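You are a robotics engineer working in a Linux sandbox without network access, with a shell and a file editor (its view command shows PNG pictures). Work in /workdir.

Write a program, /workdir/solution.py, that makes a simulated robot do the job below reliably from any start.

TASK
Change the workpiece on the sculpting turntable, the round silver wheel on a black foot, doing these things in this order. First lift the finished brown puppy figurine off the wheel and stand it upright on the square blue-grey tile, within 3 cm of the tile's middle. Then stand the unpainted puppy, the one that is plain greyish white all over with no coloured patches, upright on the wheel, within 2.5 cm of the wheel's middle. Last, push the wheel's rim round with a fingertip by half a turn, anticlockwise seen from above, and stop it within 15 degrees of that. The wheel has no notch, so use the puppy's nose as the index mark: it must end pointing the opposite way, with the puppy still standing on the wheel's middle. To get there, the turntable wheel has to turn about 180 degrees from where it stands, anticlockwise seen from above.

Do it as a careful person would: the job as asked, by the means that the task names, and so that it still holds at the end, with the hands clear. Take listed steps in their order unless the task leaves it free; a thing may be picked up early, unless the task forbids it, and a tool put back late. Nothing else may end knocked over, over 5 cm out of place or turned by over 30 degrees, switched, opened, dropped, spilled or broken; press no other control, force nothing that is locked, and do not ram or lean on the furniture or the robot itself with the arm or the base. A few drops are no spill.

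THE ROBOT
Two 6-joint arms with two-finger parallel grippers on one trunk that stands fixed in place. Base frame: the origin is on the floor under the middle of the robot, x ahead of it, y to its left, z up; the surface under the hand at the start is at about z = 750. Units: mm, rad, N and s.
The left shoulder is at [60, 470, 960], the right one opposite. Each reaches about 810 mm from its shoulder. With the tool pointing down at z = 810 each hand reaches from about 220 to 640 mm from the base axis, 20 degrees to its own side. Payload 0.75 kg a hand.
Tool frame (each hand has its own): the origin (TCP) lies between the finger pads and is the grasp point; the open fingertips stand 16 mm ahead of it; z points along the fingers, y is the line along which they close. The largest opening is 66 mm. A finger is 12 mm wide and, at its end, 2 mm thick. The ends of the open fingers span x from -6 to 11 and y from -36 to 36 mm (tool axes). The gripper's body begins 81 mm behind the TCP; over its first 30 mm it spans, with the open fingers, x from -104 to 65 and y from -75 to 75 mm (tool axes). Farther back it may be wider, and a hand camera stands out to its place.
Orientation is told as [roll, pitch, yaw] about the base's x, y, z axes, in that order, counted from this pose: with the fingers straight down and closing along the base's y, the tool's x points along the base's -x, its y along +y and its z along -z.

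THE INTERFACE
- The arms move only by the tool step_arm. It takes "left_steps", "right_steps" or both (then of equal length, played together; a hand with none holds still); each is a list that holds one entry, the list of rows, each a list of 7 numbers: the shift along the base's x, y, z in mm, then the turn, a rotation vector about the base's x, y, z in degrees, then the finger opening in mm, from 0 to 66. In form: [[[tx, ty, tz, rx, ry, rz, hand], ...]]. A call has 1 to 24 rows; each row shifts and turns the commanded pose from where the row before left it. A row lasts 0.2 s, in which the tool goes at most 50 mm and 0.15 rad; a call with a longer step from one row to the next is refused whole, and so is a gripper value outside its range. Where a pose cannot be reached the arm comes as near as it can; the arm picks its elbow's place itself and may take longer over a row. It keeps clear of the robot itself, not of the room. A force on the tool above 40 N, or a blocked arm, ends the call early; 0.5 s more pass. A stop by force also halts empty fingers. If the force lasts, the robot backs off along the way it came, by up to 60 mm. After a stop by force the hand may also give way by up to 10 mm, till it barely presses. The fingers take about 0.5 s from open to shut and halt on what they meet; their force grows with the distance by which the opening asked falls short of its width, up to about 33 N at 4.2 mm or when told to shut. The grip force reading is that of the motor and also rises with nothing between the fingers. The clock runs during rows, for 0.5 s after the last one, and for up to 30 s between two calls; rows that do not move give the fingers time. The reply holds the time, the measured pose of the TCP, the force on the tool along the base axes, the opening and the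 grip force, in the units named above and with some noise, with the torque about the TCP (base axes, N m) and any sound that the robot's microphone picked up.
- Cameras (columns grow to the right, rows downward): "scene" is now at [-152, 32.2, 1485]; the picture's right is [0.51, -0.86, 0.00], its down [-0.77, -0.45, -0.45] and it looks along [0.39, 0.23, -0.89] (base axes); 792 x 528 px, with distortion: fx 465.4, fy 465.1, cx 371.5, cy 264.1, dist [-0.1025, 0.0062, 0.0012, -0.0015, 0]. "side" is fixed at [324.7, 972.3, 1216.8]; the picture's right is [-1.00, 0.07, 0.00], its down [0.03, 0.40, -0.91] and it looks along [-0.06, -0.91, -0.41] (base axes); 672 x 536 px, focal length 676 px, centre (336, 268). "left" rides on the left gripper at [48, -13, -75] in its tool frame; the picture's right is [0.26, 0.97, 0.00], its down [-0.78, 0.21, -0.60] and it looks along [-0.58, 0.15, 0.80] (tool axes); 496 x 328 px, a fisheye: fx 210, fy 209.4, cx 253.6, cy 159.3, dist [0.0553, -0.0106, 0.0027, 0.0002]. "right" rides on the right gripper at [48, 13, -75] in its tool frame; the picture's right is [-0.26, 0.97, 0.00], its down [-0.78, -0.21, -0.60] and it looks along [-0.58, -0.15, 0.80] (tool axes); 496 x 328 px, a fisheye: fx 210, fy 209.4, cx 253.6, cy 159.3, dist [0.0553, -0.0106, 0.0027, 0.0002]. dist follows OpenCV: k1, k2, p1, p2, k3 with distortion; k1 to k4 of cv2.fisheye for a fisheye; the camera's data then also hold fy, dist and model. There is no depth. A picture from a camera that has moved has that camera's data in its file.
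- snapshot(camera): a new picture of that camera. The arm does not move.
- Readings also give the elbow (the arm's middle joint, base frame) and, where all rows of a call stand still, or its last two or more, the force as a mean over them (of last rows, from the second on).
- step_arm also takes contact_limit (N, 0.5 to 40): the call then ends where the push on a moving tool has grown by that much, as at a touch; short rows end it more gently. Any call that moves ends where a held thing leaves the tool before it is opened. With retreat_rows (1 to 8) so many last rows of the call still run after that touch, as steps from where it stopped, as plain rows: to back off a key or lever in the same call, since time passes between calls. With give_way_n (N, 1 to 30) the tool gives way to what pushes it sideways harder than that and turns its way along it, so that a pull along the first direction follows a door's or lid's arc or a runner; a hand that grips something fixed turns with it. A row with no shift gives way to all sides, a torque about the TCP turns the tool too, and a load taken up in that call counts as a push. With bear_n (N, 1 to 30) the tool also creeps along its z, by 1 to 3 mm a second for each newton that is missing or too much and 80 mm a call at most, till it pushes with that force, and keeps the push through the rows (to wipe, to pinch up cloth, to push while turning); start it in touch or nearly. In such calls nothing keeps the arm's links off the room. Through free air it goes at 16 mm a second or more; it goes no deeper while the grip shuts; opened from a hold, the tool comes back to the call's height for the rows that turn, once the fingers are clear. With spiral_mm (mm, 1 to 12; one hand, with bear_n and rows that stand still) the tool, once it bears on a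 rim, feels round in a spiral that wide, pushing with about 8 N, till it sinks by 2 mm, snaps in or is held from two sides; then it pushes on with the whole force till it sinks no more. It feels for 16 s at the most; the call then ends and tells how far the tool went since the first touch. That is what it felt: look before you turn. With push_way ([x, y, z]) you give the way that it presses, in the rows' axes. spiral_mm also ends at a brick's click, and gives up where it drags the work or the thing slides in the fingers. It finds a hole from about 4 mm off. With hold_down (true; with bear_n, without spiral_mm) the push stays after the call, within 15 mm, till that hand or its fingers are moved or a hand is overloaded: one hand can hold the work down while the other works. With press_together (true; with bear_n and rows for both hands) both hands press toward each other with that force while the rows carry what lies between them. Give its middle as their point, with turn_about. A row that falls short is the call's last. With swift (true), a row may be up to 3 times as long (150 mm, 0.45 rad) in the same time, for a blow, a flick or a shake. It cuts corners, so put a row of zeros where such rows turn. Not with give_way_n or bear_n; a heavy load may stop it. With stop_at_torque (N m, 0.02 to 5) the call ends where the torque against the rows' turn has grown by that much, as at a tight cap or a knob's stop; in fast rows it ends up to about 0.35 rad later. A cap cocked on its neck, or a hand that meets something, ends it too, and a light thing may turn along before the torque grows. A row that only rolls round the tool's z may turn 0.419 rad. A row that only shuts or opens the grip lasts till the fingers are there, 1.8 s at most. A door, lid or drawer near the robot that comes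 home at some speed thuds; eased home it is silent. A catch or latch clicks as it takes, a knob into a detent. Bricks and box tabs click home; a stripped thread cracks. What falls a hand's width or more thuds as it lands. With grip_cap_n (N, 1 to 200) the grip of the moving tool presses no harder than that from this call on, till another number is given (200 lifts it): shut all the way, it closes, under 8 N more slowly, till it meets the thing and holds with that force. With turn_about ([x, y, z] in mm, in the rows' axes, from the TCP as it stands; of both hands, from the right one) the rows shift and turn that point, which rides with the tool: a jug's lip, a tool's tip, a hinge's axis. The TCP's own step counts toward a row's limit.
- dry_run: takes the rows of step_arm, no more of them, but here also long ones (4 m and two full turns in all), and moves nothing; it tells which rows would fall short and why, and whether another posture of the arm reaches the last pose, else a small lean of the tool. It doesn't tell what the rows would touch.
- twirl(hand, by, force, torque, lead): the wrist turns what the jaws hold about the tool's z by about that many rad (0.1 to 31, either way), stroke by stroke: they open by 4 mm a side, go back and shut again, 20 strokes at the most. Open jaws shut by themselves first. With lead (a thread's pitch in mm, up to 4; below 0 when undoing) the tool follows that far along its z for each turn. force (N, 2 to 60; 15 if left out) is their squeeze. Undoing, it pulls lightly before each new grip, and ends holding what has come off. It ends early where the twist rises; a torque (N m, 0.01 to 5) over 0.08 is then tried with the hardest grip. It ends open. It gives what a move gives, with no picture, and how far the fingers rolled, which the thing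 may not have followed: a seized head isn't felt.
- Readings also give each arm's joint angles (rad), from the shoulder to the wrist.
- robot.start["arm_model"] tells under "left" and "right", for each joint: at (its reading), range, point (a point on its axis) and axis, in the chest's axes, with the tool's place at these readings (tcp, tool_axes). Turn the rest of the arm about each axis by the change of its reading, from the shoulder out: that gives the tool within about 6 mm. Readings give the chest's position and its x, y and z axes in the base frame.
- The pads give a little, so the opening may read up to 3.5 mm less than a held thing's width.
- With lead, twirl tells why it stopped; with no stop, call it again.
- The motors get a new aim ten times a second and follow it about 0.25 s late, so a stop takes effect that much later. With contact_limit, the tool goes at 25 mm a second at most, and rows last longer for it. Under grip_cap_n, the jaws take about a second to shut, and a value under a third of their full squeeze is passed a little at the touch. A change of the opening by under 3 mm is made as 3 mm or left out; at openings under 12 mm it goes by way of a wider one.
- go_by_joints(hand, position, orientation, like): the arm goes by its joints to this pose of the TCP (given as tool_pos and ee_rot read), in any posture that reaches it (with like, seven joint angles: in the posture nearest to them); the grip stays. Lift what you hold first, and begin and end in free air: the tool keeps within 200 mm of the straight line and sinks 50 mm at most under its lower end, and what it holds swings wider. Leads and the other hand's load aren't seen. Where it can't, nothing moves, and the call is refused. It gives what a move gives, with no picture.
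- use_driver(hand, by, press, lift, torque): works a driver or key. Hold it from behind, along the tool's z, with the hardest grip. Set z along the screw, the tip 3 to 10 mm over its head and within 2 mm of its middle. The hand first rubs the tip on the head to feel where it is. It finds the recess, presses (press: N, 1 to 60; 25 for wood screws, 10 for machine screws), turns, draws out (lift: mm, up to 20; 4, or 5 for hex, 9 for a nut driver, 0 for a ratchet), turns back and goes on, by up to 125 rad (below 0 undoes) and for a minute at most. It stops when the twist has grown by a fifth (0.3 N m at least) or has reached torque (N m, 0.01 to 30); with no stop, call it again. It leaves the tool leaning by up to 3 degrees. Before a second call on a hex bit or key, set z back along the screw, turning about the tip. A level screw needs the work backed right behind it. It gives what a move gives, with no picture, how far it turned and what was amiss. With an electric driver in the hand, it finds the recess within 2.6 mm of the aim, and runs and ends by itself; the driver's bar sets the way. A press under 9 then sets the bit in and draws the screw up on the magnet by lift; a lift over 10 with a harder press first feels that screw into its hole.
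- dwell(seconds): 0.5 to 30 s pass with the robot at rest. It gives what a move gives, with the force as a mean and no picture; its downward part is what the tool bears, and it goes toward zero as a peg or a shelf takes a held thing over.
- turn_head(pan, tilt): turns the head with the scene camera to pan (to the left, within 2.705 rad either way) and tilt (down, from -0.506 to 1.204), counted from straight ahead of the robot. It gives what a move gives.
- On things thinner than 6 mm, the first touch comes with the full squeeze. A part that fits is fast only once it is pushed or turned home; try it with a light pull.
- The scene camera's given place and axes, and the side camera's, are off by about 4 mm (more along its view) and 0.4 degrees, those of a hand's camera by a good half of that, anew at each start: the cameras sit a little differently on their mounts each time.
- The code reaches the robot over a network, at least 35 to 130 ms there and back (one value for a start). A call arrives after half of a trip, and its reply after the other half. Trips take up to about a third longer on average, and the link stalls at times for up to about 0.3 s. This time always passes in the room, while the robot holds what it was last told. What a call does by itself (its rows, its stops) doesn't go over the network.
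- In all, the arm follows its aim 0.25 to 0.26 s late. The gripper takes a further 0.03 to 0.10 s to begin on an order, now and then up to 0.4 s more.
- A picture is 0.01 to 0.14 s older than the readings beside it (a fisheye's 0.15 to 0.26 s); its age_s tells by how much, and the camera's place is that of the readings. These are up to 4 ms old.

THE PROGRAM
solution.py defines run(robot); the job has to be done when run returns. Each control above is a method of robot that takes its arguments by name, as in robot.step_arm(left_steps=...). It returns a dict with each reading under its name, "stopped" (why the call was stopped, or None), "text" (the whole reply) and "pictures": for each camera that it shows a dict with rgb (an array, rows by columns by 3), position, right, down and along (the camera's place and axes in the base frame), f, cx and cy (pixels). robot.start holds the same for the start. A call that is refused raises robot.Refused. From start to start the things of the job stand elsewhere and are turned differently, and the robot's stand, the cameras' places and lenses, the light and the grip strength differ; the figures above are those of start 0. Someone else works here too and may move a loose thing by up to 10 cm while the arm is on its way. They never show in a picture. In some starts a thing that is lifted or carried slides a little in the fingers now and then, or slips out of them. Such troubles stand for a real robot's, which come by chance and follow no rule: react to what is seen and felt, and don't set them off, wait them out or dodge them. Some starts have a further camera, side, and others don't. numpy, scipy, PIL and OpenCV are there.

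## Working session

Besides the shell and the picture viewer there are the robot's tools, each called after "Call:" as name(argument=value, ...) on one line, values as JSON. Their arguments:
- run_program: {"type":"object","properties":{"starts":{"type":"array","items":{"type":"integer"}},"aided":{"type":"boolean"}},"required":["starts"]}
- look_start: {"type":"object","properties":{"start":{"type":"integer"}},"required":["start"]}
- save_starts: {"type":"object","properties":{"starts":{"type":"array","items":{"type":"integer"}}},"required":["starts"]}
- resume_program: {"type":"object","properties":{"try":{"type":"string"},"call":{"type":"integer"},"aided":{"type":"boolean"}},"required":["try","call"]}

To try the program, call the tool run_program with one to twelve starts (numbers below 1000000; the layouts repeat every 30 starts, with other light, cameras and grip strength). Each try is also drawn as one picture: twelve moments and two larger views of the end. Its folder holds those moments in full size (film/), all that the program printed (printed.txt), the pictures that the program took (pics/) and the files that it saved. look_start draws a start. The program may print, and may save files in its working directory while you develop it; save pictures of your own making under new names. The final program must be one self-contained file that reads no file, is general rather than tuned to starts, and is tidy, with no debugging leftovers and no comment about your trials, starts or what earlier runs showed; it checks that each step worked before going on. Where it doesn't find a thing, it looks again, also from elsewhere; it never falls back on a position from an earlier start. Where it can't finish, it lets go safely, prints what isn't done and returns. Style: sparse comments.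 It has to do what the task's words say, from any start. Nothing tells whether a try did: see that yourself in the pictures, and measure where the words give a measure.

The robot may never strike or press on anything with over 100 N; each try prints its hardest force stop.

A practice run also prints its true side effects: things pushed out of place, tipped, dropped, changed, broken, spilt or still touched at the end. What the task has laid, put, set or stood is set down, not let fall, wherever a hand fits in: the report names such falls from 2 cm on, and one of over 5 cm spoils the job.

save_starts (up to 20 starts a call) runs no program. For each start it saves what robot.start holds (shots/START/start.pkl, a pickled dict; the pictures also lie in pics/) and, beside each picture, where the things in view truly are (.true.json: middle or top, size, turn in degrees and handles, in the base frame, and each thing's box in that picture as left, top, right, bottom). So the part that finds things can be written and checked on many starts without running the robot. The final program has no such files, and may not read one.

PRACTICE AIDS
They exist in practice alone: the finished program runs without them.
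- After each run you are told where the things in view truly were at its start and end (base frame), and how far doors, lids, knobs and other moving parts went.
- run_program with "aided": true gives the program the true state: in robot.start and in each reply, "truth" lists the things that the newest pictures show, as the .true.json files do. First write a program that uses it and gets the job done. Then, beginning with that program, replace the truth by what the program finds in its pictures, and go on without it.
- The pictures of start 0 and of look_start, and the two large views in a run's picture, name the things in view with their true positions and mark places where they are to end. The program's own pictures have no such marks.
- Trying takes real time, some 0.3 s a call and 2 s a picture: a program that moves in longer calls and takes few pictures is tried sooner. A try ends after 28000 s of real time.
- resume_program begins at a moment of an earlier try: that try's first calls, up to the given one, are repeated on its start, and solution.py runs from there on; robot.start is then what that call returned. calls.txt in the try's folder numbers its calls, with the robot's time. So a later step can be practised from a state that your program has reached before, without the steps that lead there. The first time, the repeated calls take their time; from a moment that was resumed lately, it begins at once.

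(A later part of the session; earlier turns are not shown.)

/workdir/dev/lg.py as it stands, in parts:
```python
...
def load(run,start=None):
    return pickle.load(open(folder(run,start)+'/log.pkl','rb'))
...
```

```bash
cd /workdir/dev; cat dbg.py build.py mk.py lg.py; ls /workdir/runs
```

```text
import pickle, traceback, time
np.set_printoptions(precision=1, suppress=True, linewidth=200)
LOG, TRUTH = [], {}
class Spy:
    def __init__(s, robot):
        s.r = robot; s.start = robot.start; s.Refused = robot.Refused; s.note(robot.start)
    def note(s, r):
        for t in r.get('truth', []):
            if 'centre' in t: TRUTH[t['name']] = t
            if 'now' in t and 'wheel' in t['name']: TRUTH['spin'] = t['now']
    def __getattr__(s, name):
        def call(**k):
            r = getattr(s.r, name)(**k); s.note(r); LOG.append((name, '', k, r))
            if r.get('stopped'): print('   STOP', len(LOG), r['stopped'])
            return r
        return call
def say(*a): print('[%d]' % len(LOG), *a)
def tp(puppy): return TRUTH.get(puppy + ' figurine')
def cmp(puppy, pose):
    t = tp(puppy)
    if pose is None: return 'None, true %s' % (t and (t['centre'], t['yaw'], t['tilt']),)
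    if t is None: return '%s h %.0f tilt %.0f' % (pose.origin, pose.heading, pose.tilt)
    return 'true %s tilt %s err %s dh %.1f mytilt %.1f' % (t['centre'], t['tilt'], pose.at(np.array([0, 0, -2.4])) - t['centre'], wrap(pose.heading - t['yaw'] + 90), pose.tilt)
def spy(cls, name, after):
    f = getattr(cls, name) if cls else globals()[name]
    def g(*a, **k):
        try: r = f(*a, **k)
        except Exception as e:
            say('  !', name, type(e).__name__, e); raise
        after(r, *a, **k); return r
    setattr(cls, name, g) if cls else globals().__setitem__(name, g)
LAST = {}
spy(None, 'fit_puppy', lambda r, *a, **k: LAST.update(match=r[0]))
def werr(j): 
    t = TRUTH.get('turntable wheel'); u = TRUTH.get('grey work tile')
    return 'wheel err %s tile err %s spin %s' % (t and j.wheel - t['centre'] - [0, 0, 5], u and j.tile - u['centre'] - [0, 0, 3], TRUTH.get('spin')) if t else 'wheel %s tile %s' % (j.wheel, j.tile)
spy(Job, 'survey', lambda r, j, *p: say('survey', werr(j), *['\n      %s %s' % (q, cmp(q, j.puppies[q])) for q in p]))
spy(Arm, 'fit_errors', lambda r, a, s, w: LAST.update(cal=(a.side, len(s), a.errors, round(r[1], 1))))
spy(Job, 'take_up', lambda r, j, a: 'cal' in LAST and say('cal', *LAST.pop('cal'), werr(j)))
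spy(Job, 'watch', lambda r, j, pic, p: say('watch', p[0], 'm %.2f' % LAST['match'], cmp(p, r)))
spy(Job, 'hold', lambda r, j, a, p, pic, h: say('hold', p[0], 'm %.2f' % LAST['match'], 'open', a.opening, 'chg', h.to(r), cmp(p, a.pose @ r)))
spy(Job, 'sight_goal', lambda r, j, pic, p: say('goal', r, werr(j)))
def hs(h): return '%s yaw %d lean %d' % (h.origin, wrap(bearing(h.axes[:, 1]) - 90), round(np.degrees(np.arcsin(-h.axes[2, 0]))))
spy(Job, 'plan', lambda r, j, p: say('plan', r[0].side, hs(r[1]), round(r[2])))
spy(Job, 'stroke', lambda r, j, a, angle, *k: say('stroke %.1f' % angle))
_td = Arm.touch_down
def td(s, gap, press):
    gp = s.pose.origin[2] - gap; n = len(LOG); z0 = s.reading.origin[2]; lag = z0 - s.aim.origin[2]
    try: return _td(s, gap, press)
    finally: say('touch gap %.1f lag0 %.1f' % (gp, lag), 'dz', np.array([z0 - l[3][s.side + '_tool_pos'][2] for l in LOG[n:]]), 'Fz', np.array([l[3][s.side + '_contact_force'][2] for l in LOG[n:]]))
Arm.touch_down = td
_run = run
def run(robot):
    t0 = time.process_time()
    try: _run(Spy(robot))
    except Exception: print(traceback.format_exc())
    say('cpu %.0f' % (time.process_time() - t0))
    pickle.dump((robot.start, LOG), open('log.pkl', 'wb'))
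import mk,sys
open('/workdir/solution.py','w').write(mk.source('see.py','act.py',*sys.argv[1:]))
import pickle,numpy as np,types,sys
NAMES='head body ear ear_tip cheek nose eye bow heart arm foot tail'.split()
def parts_text():
    t=np.array(pickle.load(open('/workdir/dev/parts.pkl','rb'))); t[:,2]-=28
    return '\n'.join('    ('+', '.join(('%.1f'%(v+0.0)) if j not in(6,7) else '%d'%round(v) for j,v in enumerate(r)).replace('-0.0','0.0')+'),  # '+n.replace('_',' ') for r,n in zip(t,NAMES))
def source(*files):
    return '\n\n'.join(open('/workdir/dev/'+f).read() for f in files).replace('#PARTS',parts_text())
def module(*files):
    m=types.ModuleType('S'); sys.modules['S']=m; exec(compile(source(*files),'S','exec'),m.__dict__); return m
import pickle,glob,numpy as np,cv2,sys
def folder(run,start=None):
    return glob.glob(f'/workdir/runs/{int(run):03d}_start{"*" if start is None else start}')[0]
def load(run,start=None):
    return pickle.load(open(folder(run,start)+'/log.pkl','rb'))
def truth(st):
    return {t['name']:t for t in st['truth'] if 'centre' in t}
def sheet(ims,cols,path,z=1):
    ims=[np.clip(i,0,255).astype(np.uint8) for i in ims]
    h=max(i.shape[0] for i in ims); w=max(i.shape[1] for i in ims)
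    ims=[np.pad(i,((0,h-i.shape[0]),(0,w-i.shape[1]),(0,0))) for i in ims]
    while len(ims)%cols: ims.append(ims[0]*0)
    o=np.vstack([np.hstack(ims[k:k+cols]) for k in range(0,len(ims),cols)])
    if z!=1: o=cv2.resize(o,None,fx=z,fy=z,interpolation=cv2.INTER_CUBIC if z>1 else cv2.INTER_AREA)
    cv2.imwrite(path,o[...,::-1])
002_start3
003_start3
004_start3
005_start10
005_start18
005_start6
006_start3
007_start0
007_start1
007_start10
007_start2
007_start4
007_start5
007_start6
007_start7
007_start8
007_start9
```

```bash
cd /workdir/runs; cat 007_start4/printed.txt | cut -c1-260; ls 007_start4 007_start4/film
```

```text
[5] survey wheel err [2. 6. 0.] tile err [3. 2. 0.] spin 0.0 
      brown puppy true [368.0, 0.0, 817.0] tilt 0 err [ 2.7  4.4 -0.4] dh 0.5 mytilt 0.0 
      unpainted puppy true [295.0, -214.0, 776.0] tilt 0 err [ 1.7  4.1 -0.4] dh 1.9 mytilt 0.0
[5] plan left [370.2   3.9 824.9] yaw -89 lean 10 54
[24] cal left 7 [-0.3 -0.4  0.  -1.   1.4  2.6  3.1 -0.2 -0.7 -0.3  0.1 -0. ] 4.0 wheel err [1.7 5.5 0. ] tile err [3. 2. 0.] spin 0.0
[27] watch b m 0.90 true [368.0, 0.0, 817.0] tilt 0 err [ 1.9  8.3 -0.4] dh 0.8 mytilt 0.0
[27] plan left [369.4   7.8 824.9] yaw -89 lean 10 54
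[30] watch b m 0.88 true [368.0, 0.0, 817.0] tilt 0 err [-0.5  8.3 -0.4] dh 0.6 mytilt 0.0
[32] watch b m 0.79 true [368.0, 0.0, 817.0] tilt 0 err [ 0.4  9.1 -0.4] dh -0.3 mytilt 0.0
[36] hold b m 0.46 open 23.2 chg [0. 0. 0. 0. 0. 0.] true [362.0, 1.0, 866.0] tilt 6 err [ 3.  11.1 -4.2] dh -13.0 mytilt 2.8
[39] hold b m 0.00 open 23.2 chg [0. 0. 0. 0. 0. 0.] true [341.0, 161.0, 856.0] tilt 5 err [-4.9 10.  -5.1] dh -12.5 mytilt 0.1
[39] goal True wheel err [1.7 5.5 0. ] tile err [1. 6. 0.] spin 0.0
[42] hold b m 0.00 open 23.2 chg [0. 0. 0. 0. 0. 0.] true [347.0, 161.0, 806.0] tilt 4 err [-4.3  9.5 -5. ] dh -12.3 mytilt 0.3
[54] touch gap 11.8 lag0 2.5 dz [ 1.5  3.8  5.9  7.6  9.1 11.3 12.4 14.8 15.9 15.9 16. ] Fz [ 4.   4.3  3.8  4.5  3.7  5.2  5.3  5.7  7.7 10.3 11.8]
[58] goal True wheel err [1.7 5.5 0. ] tile err [-1.  6.  0.] spin 0.0
[58] watch b m 0.86 true [349.0, 154.0, 782.0] tilt 0 err [ 0.2  5.4 -0.4] dh 0.8 mytilt 0.0
[58] plan right [ 297.3 -209.8  783.9] yaw 71 lean 5 54
[83] cal right 7 [ 0.2 -0.4  0.8 -1.1 -1.  -1.2 -0.5 -1.3  1.2  0.1 -0.3 -0. ] 1.0 wheel err [-2.2 -0.9  0. ] tile err [-1.  6.  0.] spin 0.0
[87] watch u m 0.65 true [295.0, -214.0, 776.0] tilt 0 err [ 1.2 -5.5 -0.4] dh 1.3 mytilt 0.0
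[87] plan right [ 296.8 -219.5  783.9] yaw 71 lean 5 54
[90] watch u m 0.76 true [295.0, -214.0, 776.0] tilt 0 err [ 1.4 -4.3 -0.4] dh 1.7 mytilt 0.0
[93] watch u m 0.74 true [295.0, -214.0, 776.0] tilt 0 err [ 1.4 -3.1 -0.4] dh 1.3 mytilt 0.0
[96] hold u m 0.54 open 24.4 chg [-0.3 -2.  -3.4  3.  -1.4 -7.3] true [293.0, -217.0, 850.0] tilt 3 err [ 1.3 -4.7  1.1] dh 1.9 mytilt 3.0
[99] hold u m 0.76 open 24.4 chg [-1.6 -0.7  2.6 -0.4  1.2  0.7] true [369.0, 0.0, 853.0] tilt 1 err [ 2.9 -4.1  0.6] dh 1.0 mytilt 1.4
[99] goal True wheel err [-1.  -0.   0.4] tile err [-1.  6.  0.] spin 0.0
[104] hold u m 0.68 open 24.4 chg [ 0.8  0.3  0.  -1.8  2.4  0. ] true [367.0, 4.0, 837.0] tilt 1 err [ 1.6 -4.4  0.9] dh 1.4 mytilt 3.0
[121] touch gap 11.8 lag0 -18.2 dz [-0.3 -0.2  1.5  1.3  1.2  0.8  2.   3.2  3.7  3.3  4.2  4.7  4.8  5.1] Fz [-4.1 -1.4 -3.4 -1.4 -1.   0.3  1.   0.6  0.5  1.5  2.   2.   3.7  2.9]
[125] goal True wheel err [ 2.4 -1.5  9.5] tile err [-1.  6.  0.] spin 0.1
[125]   ! watch Setback the unpainted puppy is not where it was
Trying again: the unpainted puppy is not where it was
[129] survey wheel err [2. 6. 0.] tile err [3. 2. 0.] spin 0.1 
      unpainted puppy true [411.0, -4.0, 806.0] tilt 85 err [  87.3 -522.8  -32.8] dh 47.0 mytilt 100.7
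[129] plan right [ 491.6 -518.   770.9] yaw 129 lean -30 59
[135]   ! watch Setback the unpainted puppy is not where it was
Trying again: the unpainted puppy is not where it was
[141] survey wheel err [2. 6. 0.] tile err [3. 2. 0.] spin 0.1 
      unpainted puppy true [411.0, -4.0, 806.0] tilt 85 err [  3.9 -23.8   1.6] dh 52.5 mytilt 81.2
[141] plan right [405.7 -36.  812.5] yaw 41 lean 25 66
[146]   ! watch Setback the unpainted puppy is not where it was
Trying again: the unpainted puppy is not where it was
[152] survey wheel err [2. 6. 0.] tile err [3. 2. 0.] spin 0.1 
      unpainted puppy true [411.0, -4.0, 806.0] tilt 85 err [122.2  91.8 -40.5] dh -71.4 mytilt 90.5
[152] plan left [520.3  86.9 771. ] yaw -176 lean -15 66
[157] watch u m 0.46 true [411.0, -4.0, 806.0] tilt 85 err [156.9 137.5 -31.8] dh 139.4 mytilt 102.4
[157] plan left [560.1 127.8 770.3] yaw 39 lean 45 56
[163]   ! watch Setback the unpainted puppy is not where it was
Trying again: the unpainted puppy is not where it was
[168] survey wheel err [2. 6. 0.] tile err [3. 2. 0.] spin 0.1 
      unpainted puppy true [411.0, -4.0, 806.0] tilt 85 err [  90.3 -552.6  -34.9] dh -69.2 mytilt 96.7
[168] plan right [ 490.2 -560.1  770.9] yaw -164 lean -30 63
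Trying again: a pose was out of reach
[178] survey wheel err [2. 6. 0.] tile err [3. 2. 0.] spin 0.1 
      unpainted puppy true [411.0, -4.0, 806.0] tilt 85 err [120.7  90.7 -36.7] dh -35.9 mytilt 108.5
[178] plan left [519.   85.8 771.1] yaw -177 lean -20 65
[183]   ! watch Setback the unpainted puppy is not where it was
Trying again: the unpainted puppy is not where it was
[189] survey wheel err [2. 6. 0.] tile err [3. 2. 0.] spin 0.1 
      unpainted puppy true [411.0, -4.0, 806.0] tilt 85 err [121.2  91.3 -38.7] dh -53.0 mytilt 98.6
[189] plan left [519.   86.9 771.1] yaw -178 lean -20 65
[194]   ! watch Setback the unpainted puppy is not where it was
Trying again: the unpainted puppy is not where it was
[200] survey wheel err [2. 6. 0.] tile err [3. 2. 0.] spin 0.1 
      unpainted puppy true [411.0, -4.0, 806.0] tilt 85 err [  3.2 -24.    1.8] dh 56.9 mytilt 80.6
[200] plan right [404.7 -35.6 812.5] yaw 39 lean 25 66
[205]   ! watch Setback the unpainted puppy is not where it was
Trying again: the unpainted puppy is not where it was
[211] survey wheel err [2. 6. 0.] tile err [3. 2. 0.] spin 0.1 
      unpainted puppy true [411.0, -4.0, 806.0] tilt 85 err [  84.3 -551.4  -35.6] dh -59.2 mytilt 91.3
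Traceback (most recent call last):
  File "solution.py", line 1028, in run
    try: _run(Spy(robot))
         ~~~~^^^^^^^^^^^^
  File "solution.py", line 971, in run
    Job(robot).run()
    ~~~~~~~~~~~~~~^^
  File "solution.py", line 964, in run
    self.transfer(WHITE)
    ~~~~~~~~~~~~~^^^^^^^
  File "solution.py", line 922, in transfer
    raise Unfinished(f"the {puppy} could not be set down on its goal")
<run_path>.Unfinished: the unpainted puppy could not be set down on its goal

[211] cpu 273
007_start4:
calls.txt
film
film.png
log.pkl
pics
printed.txt
solution.py

007_start4/film:
00_0s.png
01_22s.png
02_47s.png
03_83s.png
04_112s.png
05_141s.png
06_193s.png
07_255s.png
08_311s.png
09_423s.png
10_517s.png
11_575s.png
```

```bash
cd /workdir/runs; cat 007_start6/printed.txt | cut -c1-260; echo; cat 007_start0/printed.txt | cut -c1-260
```

```text
[5] survey wheel err [ 5.  -4.5  0. ] tile err [ 0. -8.  0.] spin 0.0 
      brown puppy true [368.0, 0.0, 817.0] tilt 0 err [ 6.1 -5.8 -0.4] dh 0.4 mytilt 0.0 
      unpainted puppy true [280.0, -217.0, 776.0] tilt 0 err [ 5.6 -6.9 -0.4] dh 1.2 mytilt 0.0
[5] plan left [373.6  -6.3 824.9] yaw -89 lean 10 54
[23] cal left 7 [ 0.9 -0.3 -0.3 -3.8  1.7 -2.5 -0.3 -1.2  4.3 -0.1 -0.   0. ] 3.8 wheel err [-0.2  6.2  0. ] tile err [ 0. -8.  0.] spin 0.0
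[30] watch b m 0.84 true [368.0, 0.0, 817.0] tilt 0 err [ 0.2  5.7 -0.4] dh 1.0 mytilt 0.0
[30] plan left [367.7   5.4 824.9] yaw -89 lean 5 54
[33] watch b m 0.86 true [368.0, 0.0, 817.0] tilt 0 err [-2.3 10.  -0.4] dh 1.2 mytilt 0.0
[36] watch b m 0.79 true [368.0, 0.0, 817.0] tilt 0 err [-0.4  3.9 -0.4] dh 2.1 mytilt 0.0
[43] hold b m 0.74 open 23.8 chg [ 4.6 -0.2 -2.8  3.5  0.1  4. ] true [366.0, 2.0, 862.0] tilt 5 err [-1.4  8.1  3. ] dh 2.3 mytilt 4.4
[48] hold b m 0.94 open 23.2 chg [-0.   0.2 -0.4  0.7 -0.3  3.1] true [272.0, 220.0, 851.0] tilt 1 err [-2.9  4.8  0.9] dh 0.9 mytilt 0.5
[48] goal True wheel err [-0.2  6.2  0. ] tile err [-2.  8.  0.] spin 0.1
[51] hold b m 0.92 open 23.2 chg [-0.1  0.2 -0.3 -0.1  0.5 -0. ] true [272.0, 241.0, 801.0] tilt 2 err [-1.9  5.2  1.8] dh 1.7 mytilt 0.8
[60] touch gap 13.3 lag0 10.1 dz [ 2.5  4.2  6.1  8.6 10.2 11.6 11.8 12.1] Fz [ 6.4  6.6  6.7  6.8  5.5 10.3 16.1 18.8]
[64] goal True wheel err [-0.2  6.2  0. ] tile err [-2.  6.  0.] spin 0.1
[64] watch b m 0.88 true [273.0, 241.0, 782.0] tilt 0 err [-0.4  6.1 -0.4] dh 1.2 mytilt 0.0
[64] plan right [ 284.7 -223.8  784. ] yaw 143 lean 15 54
[91] cal right 7 [ 1.6 -0.2  0.6 -3.3 -2.9 -1.6  2.5  1.8 -5.6 -0.   0.1 -0. ] 1.9 wheel err [-0.2  1.1  0. ] tile err [-2.  6.  0.] spin 0.1
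[96] watch u m 0.66 true [280.0, -217.0, 776.0] tilt 0 err [ 6.7  0.7 -0.4] dh 0.0 mytilt 0.0
[96] plan right [ 285.8 -216.2  784. ] yaw 142 lean 15 54
[99] watch u m 0.65 true [280.0, -217.0, 776.0] tilt 0 err [ 3.9 -1.5 -0.4] dh 0.9 mytilt 0.0
[105] watch u m 0.74 true [280.0, -217.0, 776.0] tilt 0 err [ 3.5 -1.1 -0.4] dh 0.7 mytilt 0.0
[108] hold u m 0.66 open 24.5 chg [-0.1 -0.3  0.7 -0.  -0.2  0.4] true [279.0, -218.0, 854.0] tilt 1 err [ 4.9 -1.2 -1. ] dh 0.6 mytilt 1.5
[111] hold u m 0.69 open 24.5 chg [ 0.6 -0.6 -1.   0.   0.9 -4.3] true [364.0, -8.0, 852.0] tilt 1 err [ 0.8 -1.1  0.9] dh 2.0 mytilt 0.4
[111] goal True wheel err [ 0.9  1.  -0. ] tile err [-2.  6.  0.] spin 0.1
[113] hold u m 0.64 open 24.5 chg [-0.3 -0.5  0.8 -0.1 -0.5 -0.2] true [369.0, 2.0, 837.0] tilt 1 err [ 1.1 -0.9  1. ] dh 2.2 mytilt 0.5
[124] touch gap 12.8 lag0 -3.4 dz [ 1.7  2.5  4.2  5.8  7.4  9.  10.7 12.1 12.  12.1] Fz [3.2 3.5 3.9 5.  4.4 4.4 4.  6.  8.4 8.5]
[128] goal True wheel err [2.5 0.1 3.5] tile err [-2.  6.  0.] spin -16.3
[128] watch u m 0.73 true [374.0, 0.0, 817.0] tilt 0 err [ 1.9 -0.2  3.1] dh -0.2 mytilt 0.0
[134] goal True wheel err [ 0.2  6.3 -0.5] tile err [-2.  6.  0.] spin -16.3
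[134] watch u m 0.72 true [374.0, 0.0, 817.0] tilt 0 err [-0.5  5.9 -0.9] dh 0.1 mytilt 0.0
[149] touch gap 14.8 lag0 6.6 dz [2.5 3.8 6.1 7.8 9.1 9.1 9.  9.  9.  9.2 9.2] Fz [ 5.8  5.6  4.9  6.   5.9  8.7  9.8 11.3 12.  13.8 15.7]
[152] stroke 64.0
[155] goal True wheel err [ 0.2  5.9 -1.5] tile err [-2.  6.  0.] spin 44.0
[155] watch u m 0.64 true [372.0, 3.0, 817.0] tilt 0 err [-0.5  5.9 -1.9] dh 3.5 mytilt 0.0
[169] touch gap 13.2 lag0 6.5 dz [1.6 4.2 5.9 6.4 6.5 6.3 6.3 6.4 6.3] Fz [ 6.1  6.8  5.9  7.6  9.2 10.1 11.3 12.1 14.1]
[172] stroke 62.3
[175] goal True wheel err [ 0.3  6.8 -2.8] tile err [-2.  6.  0.] spin 104.1
[175] watch u m 0.67 true [368.0, 3.0, 817.0] tilt 0 err [ 0.3  7.  -3.2] dh 2.2 mytilt 0.0
[189] touch gap 13.0 lag0 6.0 dz [2.  3.5 4.9 5.  5.  4.9 5.2 4.9 5. ] Fz [ 5.9  6.4  6.9  8.3  9.2 10.4 12.  13.3 14.6]
[192] stroke 61.9
[195] goal True wheel err [-0.8  7.5 -4.3] tile err [-2.  6.  0.] spin 162.0
[195] watch u m 0.74 true [366.0, -1.0, 817.0] tilt 0 err [-0.7  7.4 -4.7] dh 1.1 mytilt 0.0
[196] cpu 20

[5] survey wheel err [12.5  7.   0. ] tile err [11. 12.  0.] spin 0.0 
      brown puppy true [368.0, 50.0, 817.0] tilt 0 err [13.2  6.6 -0.4] dh 0.3 mytilt 0.0 
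      unpainted puppy true [276.0, -108.0, 776.0] tilt 0 err [ 9.6  3.6 -0.4] dh 2.2 mytilt 0.0
[5] plan left [380.7  56.6 824.9] yaw -89 lean 0 54
[23] cal left 7 [-0.6 -0.5  0.3 -3.2  1.   1.6  0.9 -1.2  2.  -0.1 -0.2 -0. ] 4.1 wheel err [ 7.5 11.7  0. ] tile err [11. 12.  0.] spin 0.0
[30] watch b m 0.89 true [368.0, 50.0, 817.0] tilt 0 err [ 8.4 13.  -0.4] dh 0.7 mytilt 0.0
[30] plan left [375.9  63.  824.9] yaw -89 lean 0 54
[34] watch b m 0.89 true [368.0, 50.0, 817.0] tilt 0 err [ 8.4 12.3 -0.4] dh 0.9 mytilt 0.0
[37] watch b m 0.85 true [368.0, 50.0, 817.0] tilt 0 err [ 7.6 13.4 -0.4] dh 1.5 mytilt 0.0
[42] hold b m 0.49 open 23.6 chg [0. 0. 0. 0. 0. 0.] true [365.0, 53.0, 865.0] tilt 6 err [ 8.  15.9 -1.2] dh -5.6 mytilt 2.6
[45] hold b m 0.63 open 23.2 chg [  3.8   3.2  -9.4  -2.4   3.9 -13.7] true [310.0, 375.0, 861.0] tilt 6 err [-8.4 15.9  4. ] dh 5.7 mytilt 3.9
[45] goal True wheel err [ 7.5 11.7  0. ] tile err [ 1. 10.  0.] spin 0.5
[48] hold b m 0.00 open 23.2 chg [0. 0. 0. 0. 0. 0.] true [301.0, 370.0, 800.0] tilt 10 err [-7.4 14.5  2.7] dh 5.7 mytilt 0.3
[57] touch gap 11.6 lag0 5.9 dz [ 2.1  4.   5.2  6.5  7.2  8.9  9.7 10. ] Fz [ 7.2  7.7  7.3 13.7 16.3 18.4 19.6 30.1]
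[61] goal True wheel err [ 7.5 11.7  0. ] tile err [-1.  8.  0.] spin 0.5
[61] watch b m 0.91 true [303.0, 364.0, 782.0] tilt 0 err [ 0.1  9.6 -0.4] dh 0.7 mytilt 0.0
[61] plan right [ 285.6 -103.3  784.1] yaw 115 lean 20 54
[89] cal right 7 [-1.6 -0.1 -0.4  1.9  3.3  0.6  4.7 -2.7 -1.2 -0.2 -0.1  0. ] 3.7 wheel err [-4.6 -3.7  0. ] tile err [-1.  8.  0.] spin 0.5
[95] watch u m 0.71 true [276.0, -108.0, 776.0] tilt 0 err [-1.2 -2.2 -0.4] dh 0.4 mytilt 0.0
[95] plan right [ 274.9 -109.3  784. ] yaw 113 lean 15 54
[99] watch u m 0.67 true [276.0, -108.0, 776.0] tilt 0 err [-3.  -5.1 -0.4] dh -0.5 mytilt 0.0
[101] watch u m 0.33 true [276.0, -108.0, 776.0] tilt 0 err [-1.8 -6.7 -0.4] dh -0.5 mytilt 0.0
[105] hold u m 0.72 open 24.3 chg [-5.1 -0.8 -0.3  3.8 -1.5 -6. ] true [270.0, -113.0, 848.0] tilt 4 err [-1.7 -3.3  0.3] dh -1.4 mytilt 3.4
[111] hold u m 0.62 open 23.9 chg [ 1.  -0.  -1.2 -0.7 -0.9 -0.5] true [362.0, 44.0, 852.0] tilt 2 err [-2.8 -6.   0.3] dh -2.6 mytilt 1.0
[111] goal True wheel err [-2.4 -5.9  2. ] tile err [-1.  8.  0.] spin 0.5
[114] hold u m 0.63 open 23.9 chg [-0.3  0.6 -0.2 -0.9 -1.4 -2.6] true [369.0, 51.0, 842.0] tilt 1 err [-2.3 -6.1  0.9] dh -0.7 mytilt 1.6
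[126] touch gap 12.3 lag0 2.9 dz [ 1.5  2.4  3.5  3.6  5.7  9.   9.4 11.9 13.5 13.6 13.8] Fz [2.2 2.8 2.9 6.  5.9 5.1 5.5 5.4 6.6 7.3 9.5]
[130] goal True wheel err [-2.  -4.8  8.8] tile err [-1.  8.  0.] spin -14.6
[130] watch u m 0.67 true [374.0, 51.0, 817.0] tilt 0 err [-2.3 -5.2  8.4] dh -0.1 mytilt 0.0
[136] goal True wheel err [ 7.7 11.6 -0.8] tile err [-1.  8.  0.] spin -14.6
[136] watch u m 0.78 true [374.0, 51.0, 817.0] tilt 0 err [ 7.5 11.4 -1.2] dh 0.4 mytilt 0.0
[150] touch gap 13.0 lag0 5.4 dz [2.2 5.  6.8 7.8 7.7 7.9 7.8 7.8 7.8 7.9] Fz [ 6.1  6.3  5.5  6.5  8.4 10.5 12.3 13.9 14.  16.9]
[153] stroke 64.0
[156] goal True wheel err [ 7.5 12.6 -2.2] tile err [-1.  8.  0.] spin 44.7
[156] watch u m 0.65 true [371.0, 54.0, 817.0] tilt 0 err [ 7.5 12.1 -2.6] dh -0.4 mytilt 0.0
[170] touch gap 12.6 lag0 5.1 dz [1.8 3.6 5.9 6.1 6.1 6.  6.1 6.  6.2] Fz [ 5.4  6.7  5.8  9.2 10.4 11.1 14.5 15.2 16.2]
[173] stroke 64.9
[176] goal True wheel err [ 8.3 11.5  0.5] tile err [-1.  8.  0.] spin 104.4
[176] watch u m 0.62 true [367.0, 54.0, 817.0] tilt 0 err [ 7.9 10.9  0.1] dh 1.0 mytilt 0.0
[188] touch gap 13.7 lag0 5.4 dz [ 2.6  4.5  6.9  8.1  9.8  9.8 10.   9.9] Fz [ 6.7  6.9  5.6  5.8  7.7  8.9  9.5 11.8]
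[191] stroke 65.4
[195] goal True wheel err [ 6.5 13.5 -0.6] tile err [-1.  8.  0.] spin 166.1
[195] watch u m 0.70 true [365.0, 50.0, 817.0] tilt 0 err [ 6.5 13.1 -1. ] dh 0.8 mytilt 0.0
[196] cpu 35
```

```bash
cd /workdir/dev; cat > tr.py <<'E'
import sys,lg,numpy as np
np.set_printoptions(precision=1,suppress=True,linewidth=220)
st,L=lg.load(sys.argv[1],sys.argv[2]); side=sys.argv[5]
for i in range(int(sys.argv[3]),int(sys.argv[4])):
    n,_,k,r=L[i]
    T={t['name']:t for t in r.get('truth',[]) if 'centre' in t}
    sp=[t['now'] for t in r.get('truth',[]) if 'now' in t]
    rows=k.get(side+'_steps'); s=np.sum(rows[0],0)[:6] if rows else None
    u=T.get(sys.argv[6]+' puppy figurine',{})
    print(i+1,n[:5],s,rows[0][-1][6] if rows else '',r[side+'_tool_pos'],np.degrees(r[side+'_ee_rot']),r[side+'_opening'],'F',r[side+'_contact_force'],'|',u.get('centre'),u.get('yaw'),u.get('tilt'),sp, T.get('turntable wheel',{}).get('centre'))
E
python tr.py 7 6 110 129 right unpainted; echo; python tr.py 7 4 98 126 right unpainted; echo;  python tr.py 7 0 112 131 right unpainted
```

```text
113 step_ [  0.6  -1.7 -25.8  -2.2   1.2  -0.4] 0.0 [359.9, 56.7, 845.9] [  3.7 -15.5  42.1] 23.9 F [-10.3, -16.5, 1.4] | [369.0, 51.0, 842.0] -131.0 1 [0.5] [370.0, 50.0, 786.0]Traceback (most recent call last):
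  File "/workdir/dev/tr.py", line 10, in <module>
    print(i+1,n[:5],s,rows[0][-1][6] if rows else '',r[side+'_tool_pos'],np.degrees(r[side+'_ee_rot']),r[side+'_opening'],'F',r[side+'_contact_force'],'|',u.get('centre'),u.get('yaw'),u.get('tilt'),sp, T.get('turntable wheel',{}).get('centre'))
                                                     ~^^^^^^^^^^^^^^^^^^
KeyError: 'right_tool_pos'
Traceback (most recent call last):
  File "/workdir/dev/tr.py", line 10, in <module>
    print(i+1,n[:5],s,rows[0][-1][6] if rows else '',r[side+'_tool_pos'],np.degrees(r[side+'_ee_rot']),r[side+'_opening'],'F',r[side+'_contact_force'],'|',u.get('centre'),u.get('yaw'),u.get('tilt'),sp, T.get('turntable wheel',{}).get('centre'))
                                                     ~^^^^^^^^^^^^^^^^^^
KeyError: 'right_tool_pos'
Traceback (most recent call last):
  File "/workdir/dev/tr.py", line 10, in <module>
    print(i+1,n[:5],s,rows[0][-1][6] if rows else '',r[side+'_tool_pos'],np.degrees(r[side+'_ee_rot']),r[side+'_opening'],'F',r[side+'_contact_force'],'|',u.get('centre'),u.get('yaw'),u.get('tilt'),sp, T.get('turntable wheel',{}).get('centre'))
                                                     ~^^^^^^^^^^^^^^^^^^
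KeyError: 'right_tool_pos'
```

View /workdir/runs/007_start4/film.png

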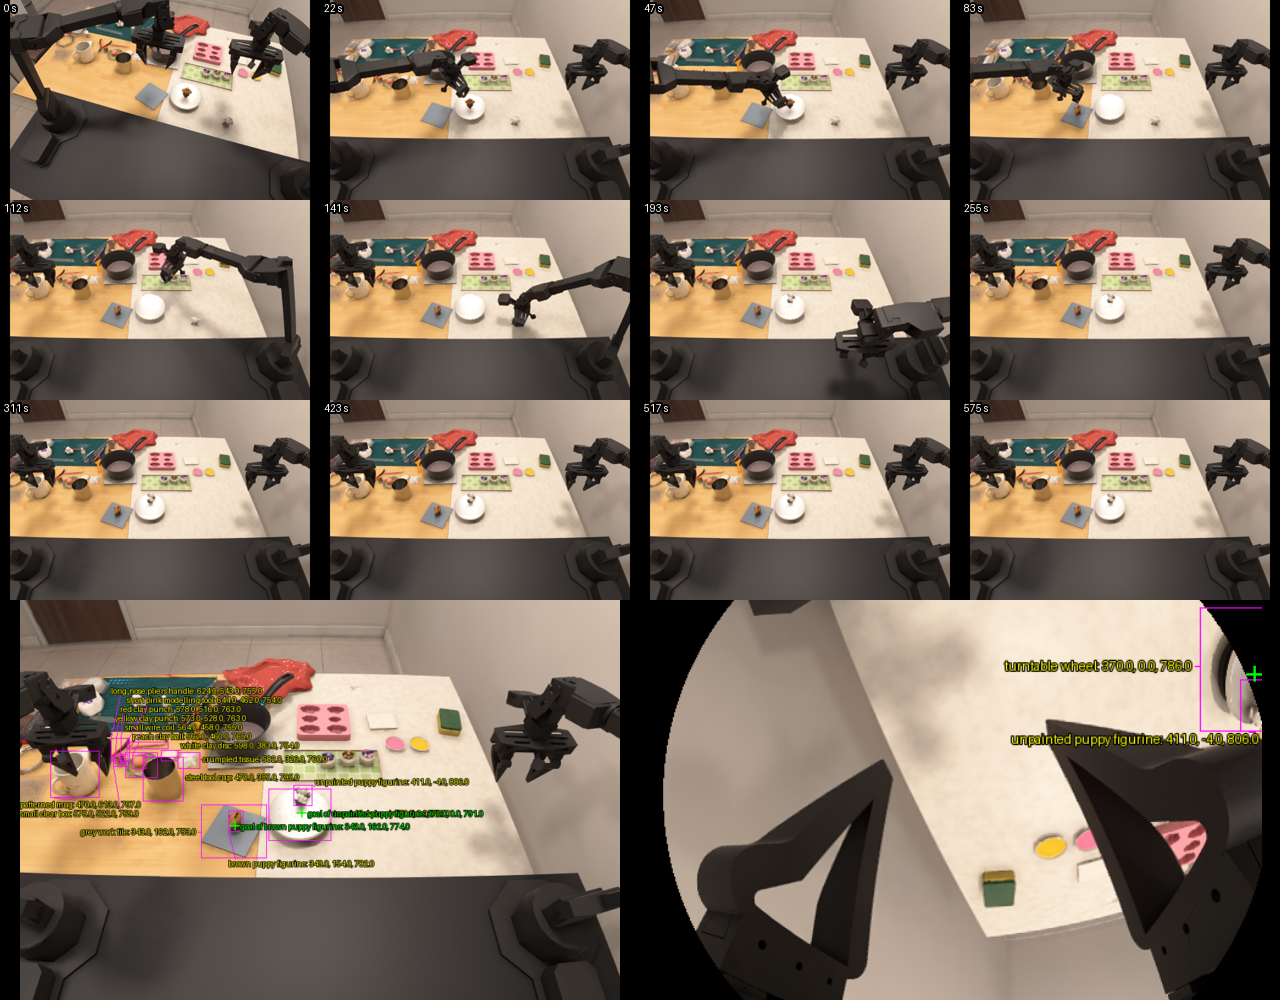

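```bash
cd /workdir/dev; sed -i "s/    rows=k.get/    if side+'_tool_pos' not in r: print(i+1,n,T.get(sys.argv[6]+' puppy figurine',{}).get('centre')); continue\n    rows=k.get/" tr.py
python tr.py 7 6 110 129 right unpainted; echo; python tr.py 7 4 98 126 right unpainted; echo;  python tr.py 7 0 112 131 right unpainted
```

```text
111 snapshot [364.0, -8.0, 852.0]
112 step_ [  6.2  10.1 -14.3   0.2   0.3   0.1] 0.0 [370.9, -6.2, 843.4] [  3.5 -12.5  40.3] 24.5 F [-9.5, -16.8, 1.1] | [369.0, 2.0, 837.0] 47.0 1 [0.1] [370.0, 0.0, 786.0]
113 snapshot [369.0, 2.0, 837.0]
114 step_ [ 0.9 -0.1 -8.5 -0.   0.5 -0.1] 0.0 [369.6, -5.0, 834.8] [  3.9 -11.8  40.3] 24.5 F [-11.0, -14.2, 3.2] | [367.0, 3.0, 828.0] 47.0 2 [0.1] [370.0, 0.0, 786.0]
115 step_ [ 0.  0. -2.  0.  0.  0.] 0.0 [370.2, -4.6, 833.1] [  3.9 -11.9  40.2] 24.5 F [-8.3, -11.1, 3.2] | [368.0, 4.0, 827.0] 47.0 2 [0.1] [370.0, 0.0, 786.0]
116 step_ [ 0.  0. -2.  0.  0.  0.] 0.0 [370.4, -4.0, 832.3] [  4.  -12.   40.2] 24.5 F [-5.6, -7.7, 3.5] | [368.0, 4.0, 826.0] 47.0 2 [0.1] [370.0, 0.0, 786.0]
117 step_ [ 0.  0. -2.  0.  0.  0.] 0.0 [370.9, -3.8, 830.6] [  4.  -12.   40.2] 24.5 F [-5.6, -7.3, 3.9] | [368.0, 4.0, 824.0] 47.0 2 [0.1] [370.0, 0.0, 786.0]
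118 step_ [ 0.  0. -2.  0.  0.  0.] 0.0 [371.2, -3.0, 829.0] [  4.  -12.2  40.2] 24.5 F [-2.2, -3.0, 5.0] | [369.0, 5.0, 823.0] 47.0 1 [0.1] [370.0, 0.0, 786.0]
119 step_ [ 0.  0. -2.  0.  0.  0.] 0.0 [371.7, -2.8, 827.4] [  4.1 -12.3  40.2] 24.5 F [-1.5, -1.9, 4.4] | [369.0, 5.0, 822.0] 47.0 1 [0.1] [370.0, 0.0, 786.0]
120 step_ [ 0.  0. -2.  0.  0.  0.] 0.0 [371.7, -2.7, 825.8] [  4.1 -12.3  40.2] 24.5 F [-2.1, -1.7, 4.4] | [369.0, 6.0, 820.0] 47.0 1 [0.1] [370.0, 0.0, 786.0]
121 step_ [ 0.  0. -2.  0.  0.  0.] 0.0 [372.2, -2.7, 824.1] [  4.1 -12.3  40.2] 24.5 F [-1.6, -1.7, 4.0] | [369.0, 6.0, 818.0] 47.0 1 [0.1] [370.0, 0.0, 786.0]
122 step_ [ 0.  0. -2.  0.  0.  0.] 0.0 [372.4, -2.3, 822.7] [  4.1 -12.4  40.1] 24.5 F [-1.9, -1.8, 6.0] | [370.0, 6.0, 817.0] 47.0 1 [0.2] [370.0, 0.0, 786.0]
123 step_ [ 0.  0. -2.  0.  0.  0.] 0.0 [372.8, -1.6, 822.8] [  4.2 -12.7  40.1] 24.5 F [0.9, 3.4, 8.4] | [370.0, 7.0, 817.0] 47.0 1 [0.7] [370.0, 0.0, 786.0]
124 step_ [ 0.  0. -2.  0.  0.  0.] 0.0 [373.1, -0.9, 822.7] [  4.2 -12.9  40.2] 24.5 F [2.1, 3.7, 8.5] | [370.0, 7.0, 817.0] 47.0 1 [1.2] [370.0, 0.0, 786.0]
125 step_ [0. 0. 0. 0. 0. 0.] 66.0 [372.0, -2.5, 817.8] [  4.3 -12.5  40.2] 66.0 F [0.9, 4.0, 4.4] | [374.0, 0.0, 817.0] 38.0 0 [-16.3] [370.0, 0.0, 786.0]
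126 step_ [-11.  -13.7  62.6   0.    0.    0. ] 66.0 [362.3, -18.3, 860.6] [  3.9 -11.   40.2] 66.0 F [12.0, 17.2, -3.9] | [374.0, 0.0, 817.0] 38.0 0 [-16.3] [370.0, 0.0, 786.0]
127 step_ [-2.3  2.6 20.1  1.3 -0.7  0.4] 66.0 [359.9, -18.1, 878.2] [  4.1 -11.7  40.2] 66.0 F [5.4, 7.8, -5.8] | [374.0, 0.0, 817.0] 38.0 0 [-16.3] [370.0, 0.0, 786.0]
128 snapshot [374.0, 0.0, 817.0]
129 step_ [ 0.   0.  27.4  0.   0.   0. ] 66.0 [359.3, -17.5, 903.6] [  4.1 -11.6  40.4] 66.0 F [-0.4, -1.1, -7.7] | [374.0, 0.0, 817.0] 38.0 0 [-16.3] [370.0, 0.0, 786.0]

99 snapshot [369.0, 0.0, 853.0]
100 step_ [ -3.    4.1 -14.7   0.2  -1.4   0.4] 0.0 [364.3, 1.6, 848.7] [ 4.3 -4.1 36.8] 24.4 F [2.2, 2.5, 4.6] | [367.0, 5.0, 842.0] -136.0 1 [0.0] [370.0, 0.0, 786.0]
101 step_ [-0.5 -1.  -3.6 -0.4  0.2 -0.3] 0.0 [363.1, 0.2, 841.4] [ 4.  -3.3 36.4] 24.4 F [-10.8, -17.4, 0.0] | [366.0, 3.0, 834.0] -137.0 1 [0.0] [370.0, 0.0, 786.0]
102 step_ [ 0.7  0.4  3.7  0.3 -0.2  0.1] 0.0 [363.4, -0.1, 841.4] [ 3.8 -3.3 36.4] 24.4 F [-2.3, -5.2, 0.6] | [366.0, 3.0, 834.0] -137.0 1 [0.0] [370.0, 0.0, 786.0]
103 step_ [ 0.4  0.7  3.7  0.4 -0.1  0.2] 0.0 [364.2, 0.5, 844.1] [ 3.8 -3.4 36.4] 24.4 F [-9.8, -16.1, -1.6] | [367.0, 4.0, 837.0] -137.0 1 [0.0] [370.0, 0.0, 786.0]
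104 snapshot [367.0, 4.0, 837.0]
105 step_ [ 0.1  0.4 -8.1  0.5 -3.  -0.1] 0.0 [363.1, 0.2, 828.8] [ 2.4 -5.1 36.6] 24.4 F [10.5, 14.2, -0.8] | [366.0, 3.0, 822.0] -137.0 3 [0.0] [370.0, 0.0, 786.0]
106 step_ [ 1.4  0.6  7.1  0.5 -0.8 -0.3] 0.0 [363.6, -1.0, 827.9] [ 2.1 -5.3 36.7] 24.4 F [13.9, 20.3, -4.0] | [366.0, 2.0, 821.0] -137.0 3 [0.0] [370.0, 0.0, 786.0]
107 step_ [ 0.9  1.8  7.9  0.6 -0.5 -0.4] 0.0 [364.3, 1.1, 834.6] [ 2.4 -6.5 36.2] 24.4 F [14.1, 21.2, -3.4] | [367.0, 5.0, 828.0] -137.0 4 [0.0] [370.0, 0.0, 786.0]
108 step_ [ 0.  0. -2.  0.  0.  0.] 0.0 [364.3, 1.1, 834.9] [ 2.4 -6.5 36.2] 24.4 F [8.6, 12.1, -4.1] | [367.0, 5.0, 828.0] -137.0 4 [0.0] [370.0, 0.0, 786.0]
109 step_ [ 0.  0. -2.  0.  0.  0.] 0.0 [364.7, 2.1, 834.8] [ 2.5 -6.8 36.2] 24.4 F [12.5, 18.2, -1.4] | [368.0, 5.0, 828.0] -137.0 4 [0.0] [370.0, 0.0, 786.0]
110 step_ [ 0.  0. -2.  0.  0.  0.] 0.0 [364.3, 1.6, 833.1] [ 2.5 -6.8 36.2] 24.4 F [9.8, 15.0, -3.4] | [367.0, 5.0, 827.0] -137.0 4 [0.0] [370.0, 0.0, 786.0]
111 step_ [ 0.  0. -2.  0.  0.  0.] 0.0 [364.6, 2.1, 833.3] [ 2.6 -7.  36.2] 24.4 F [8.2, 12.2, -1.4] | [368.0, 5.0, 827.0] -137.0 4 [0.0] [370.0, 0.0, 786.0]
112 step_ [ 0.  0. -2.  0.  0.  0.] 0.0 [364.7, 2.3, 833.4] [ 2.6 -7.1 36.2] 24.4 F [4.2, 7.6, -1.0] | [368.0, 6.0, 827.0] -137.0 4 [0.0] [370.0, 0.0, 786.0]
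113 step_ [ 0.  0. -2.  0.  0.  0.] 0.0 [365.5, 3.4, 833.8] [ 2.7 -7.4 36.2] 24.4 F [7.3, 13.8, 0.3] | [368.0, 7.0, 827.0] -137.0 4 [0.0] [370.0, 0.0, 786.0]
114 step_ [ 0.  0. -2.  0.  0.  0.] 0.0 [365.5, 3.2, 832.6] [ 2.8 -7.5 36.2] 24.4 F [7.5, 12.6, 1.0] | [368.0, 7.0, 826.0] -137.0 4 [0.0] [370.0, 0.0, 786.0]
115 step_ [ 0.  0. -2.  0.  0.  0.] 0.0 [365.3, 3.0, 831.4] [ 2.8 -7.6 36.2] 24.4 F [8.2, 11.5, 0.6] | [368.0, 6.0, 825.0] -137.0 4 [0.0] [370.0, 0.0, 786.0]
116 step_ [ 0.  0. -2.  0.  0.  0.] 0.0 [365.2, 2.9, 830.9] [ 2.8 -7.6 36.2] 24.4 F [0.3, 2.1, 0.5] | [368.0, 6.0, 824.0] -137.0 4 [0.0] [370.0, 0.0, 786.0]
117 step_ [ 0.  0. -2.  0.  0.  0.] 0.0 [365.6, 3.7, 831.3] [ 2.9 -7.9 36.2] 24.4 F [2.0, 4.7, 1.5] | [369.0, 7.0, 825.0] -137.0 5 [0.0] [370.0, 0.0, 786.0]
118 step_ [ 0.  0. -2.  0.  0.  0.] 0.0 [365.7, 4.0, 830.4] [ 2.9 -8.  36.2] 24.4 F [5.9, 8.3, 2.0] | [369.0, 7.0, 824.0] -137.0 5 [0.0] [370.0, 0.0, 786.0]
119 step_ [ 0.  0. -2.  0.  0.  0.] 0.0 [365.6, 4.0, 829.9] [ 2.9 -8.1 36.2] 24.4 F [-0.7, -0.2, 2.0] | [369.0, 7.0, 823.0] -137.0 5 [0.0] [370.0, 0.0, 786.0]
120 step_ [ 0.  0. -2.  0.  0.  0.] 0.0 [365.9, 4.6, 829.8] [ 3.  -8.2 36.1] 24.4 F [0.0, -1.2, 3.7] | [369.0, 8.0, 823.0] -137.0 5 [0.0] [370.0, 0.0, 786.0]
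121 step_ [ 0.  0. -2.  0.  0.  0.] 0.0 [366.6, 5.6, 829.5] [ 3.1 -8.5 36.1] 24.4 F [3.0, 3.9, 2.9] | [370.0, 9.0, 823.0] -137.0 5 [0.0] [370.0, 0.0, 786.0]
122 step_ [0. 0. 0. 0. 0. 0.] 66.0 [365.8, 5.9, 829.0] [ 3.2 -8.6 36.1] 66.1 F [-3.0, -4.2, -1.8] | [411.0, -4.0, 806.0] -102.0 85 [0.1] [370.0, 0.0, 786.0]
123 step_ [-7.  -8.8 64.   0.   0.   0. ] 66.0 [358.4, -6.3, 868.4] [ 2.2 -6.3 36.3] 66.1 F [0.0, -0.8, -7.8] | [411.0, -4.0, 806.0] -102.0 85 [0.1] [370.0, 0.0, 786.0]
124 step_ [ 0.3  3.6 24.9  2.2 -1.2  0. ] 66.0 [358.0, -1.8, 894.6] [ 3.2 -8.5 36.2] 66.1 F [4.7, 6.1, -4.6] | [411.0, -4.0, 806.0] -102.0 85 [0.1] [370.0, 0.0, 786.0]
125 snapshot [411.0, -4.0, 806.0]
126 step_ [-309.4 -199.2   81.2   -7.7   11.4  -37.4] 66.0 [52.0, -195.0, 999.3] [-1.1 -0.1 -1.8] 66.1 F [-0.3, 12.9, 1.2] | [411.0, -4.0, 806.0] -102.0 85 [0.1, -0.0] [370.0, 0.0, 786.0]

113 step_ [  0.6  -1.7 -25.8  -2.2   1.2  -0.4] 0.0 [359.9, 56.7, 845.9] [  3.7 -15.5  42.1] 23.9 F [-10.3, -16.5, 1.4] | [369.0, 51.0, 842.0] -131.0 1 [0.5] [370.0, 50.0, 786.0]
114 snapshot [369.0, 51.0, 842.0]
115 step_ [  0.9  -0.6 -11.2  -1.4   0.8  -2.8] 0.0 [362.1, 55.4, 833.9] [  3.2 -14.1  39.5] 23.9 F [-13.2, -22.6, 0.4] | [372.0, 49.0, 830.0] -134.0 1 [0.5] [370.0, 50.0, 786.0]
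116 step_ [ 0.  0. -2.  0.  0.  0.] 0.0 [362.4, 55.3, 832.4] [  3.1 -14.   39.4] 23.9 F [-10.7, -19.0, 2.2] | [372.0, 49.0, 829.0] -134.0 1 [0.5] [370.0, 50.0, 786.0]
117 step_ [ 0.  0. -2.  0.  0.  0.] 0.0 [362.6, 55.5, 831.5] [  3.1 -14.   39.4] 23.9 F [-4.7, -9.8, 2.8] | [372.0, 49.0, 828.0] -134.0 1 [0.5] [370.0, 50.0, 786.0]
118 step_ [ 0.  0. -2.  0.  0.  0.] 0.0 [362.4, 55.8, 830.4] [  3.1 -14.1  39.4] 23.9 F [-5.0, -9.7, 2.9] | [372.0, 49.0, 827.0] -134.0 1 [0.5] [370.0, 50.0, 786.0]
119 step_ [ 0.  0. -2.  0.  0.  0.] 0.0 [363.2, 56.8, 830.3] [  3.3 -14.4  39.3] 23.9 F [1.5, 2.3, 6.0] | [373.0, 50.0, 827.0] -134.0 1 [0.5] [370.0, 50.0, 786.0]
120 step_ [ 0.  0. -2.  0.  0.  0.] 0.0 [363.5, 57.5, 828.2] [  3.3 -14.5  39.3] 23.9 F [1.7, 4.1, 5.9] | [373.0, 51.0, 825.0] -134.0 0 [0.5] [370.0, 50.0, 786.0]
121 step_ [ 0.  0. -2.  0.  0.  0.] 0.0 [363.3, 57.2, 824.9] [  3.2 -14.4  39.3] 23.9 F [-0.8, -0.9, 5.1] | [373.0, 50.0, 822.0] -134.0 1 [0.5] [370.0, 50.0, 786.0]
122 step_ [ 0.  0. -2.  0.  0.  0.] 0.0 [363.3, 57.6, 824.5] [  3.3 -14.5  39.3] 23.9 F [2.2, 4.0, 5.5] | [373.0, 51.0, 821.0] -134.0 1 [0.5] [370.0, 50.0, 786.0]
123 step_ [ 0.  0. -2.  0.  0.  0.] 0.0 [363.6, 57.4, 822.0] [  3.3 -14.5  39.3] 23.9 F [2.6, 4.2, 5.4] | [373.0, 51.0, 818.0] -134.0 1 [0.5] [370.0, 50.0, 786.0]
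124 step_ [ 0.  0. -2.  0.  0.  0.] 0.0 [363.4, 57.4, 820.4] [  3.3 -14.4  39.3] 23.9 F [1.5, 1.3, 6.6] | [373.0, 51.0, 817.0] -134.0 1 [0.5] [370.0, 50.0, 786.0]
125 step_ [ 0.  0. -2.  0.  0.  0.] 0.0 [363.6, 57.8, 820.3] [  3.3 -14.5  39.3] 23.9 F [1.0, 1.3, 7.3] | [373.0, 51.0, 817.0] -134.0 0 [0.3] [370.0, 50.0, 786.0]
126 step_ [ 0.  0. -2.  0.  0.  0.] 0.0 [364.0, 58.5, 820.1] [  3.4 -14.8  39.3] 23.9 F [5.1, 8.2, 9.5] | [374.0, 52.0, 817.0] -134.0 0 [-0.2] [370.0, 50.0, 786.0]
127 step_ [0. 0. 0. 0. 0. 0.] 66.0 [363.1, 56.8, 813.6] [  3.1 -14.1  39.4] 65.7 F [-8.0, -14.5, 2.6] | [374.0, 52.0, 817.0] -134.0 0 [-0.3] [370.0, 50.0, 786.0]
128 step_ [ -7.1 -10.7  63.7   0.    0.    0. ] 66.0 [356.4, 44.6, 852.7] [  2.3 -12.2  39.4] 65.7 F [13.4, 23.6, -4.5] | [374.0, 51.0, 817.0] -148.0 0 [-14.5] [370.0, 50.0, 786.0]
129 step_ [ 0.3  1.4 24.3  1.7 -1.1 -0. ] 66.0 [356.8, 45.6, 876.8] [  3.  -14.   39.2] 65.7 F [14.3, 25.4, -1.9] | [374.0, 51.0, 817.0] -148.0 0 [-14.6] [370.0, 50.0, 786.0]
130 snapshot [374.0, 51.0, 817.0]
131 step_ [ 0.   0.  28.4  0.   0.   0. ] 66.0 [356.9, 45.9, 900.0] [  2.8 -13.7  39.1] 65.7 F [0.0, -0.4, -8.7] | [374.0, 51.0, 817.0] -148.0 0 [-14.6] [370.0, 50.0, 786.0]
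```

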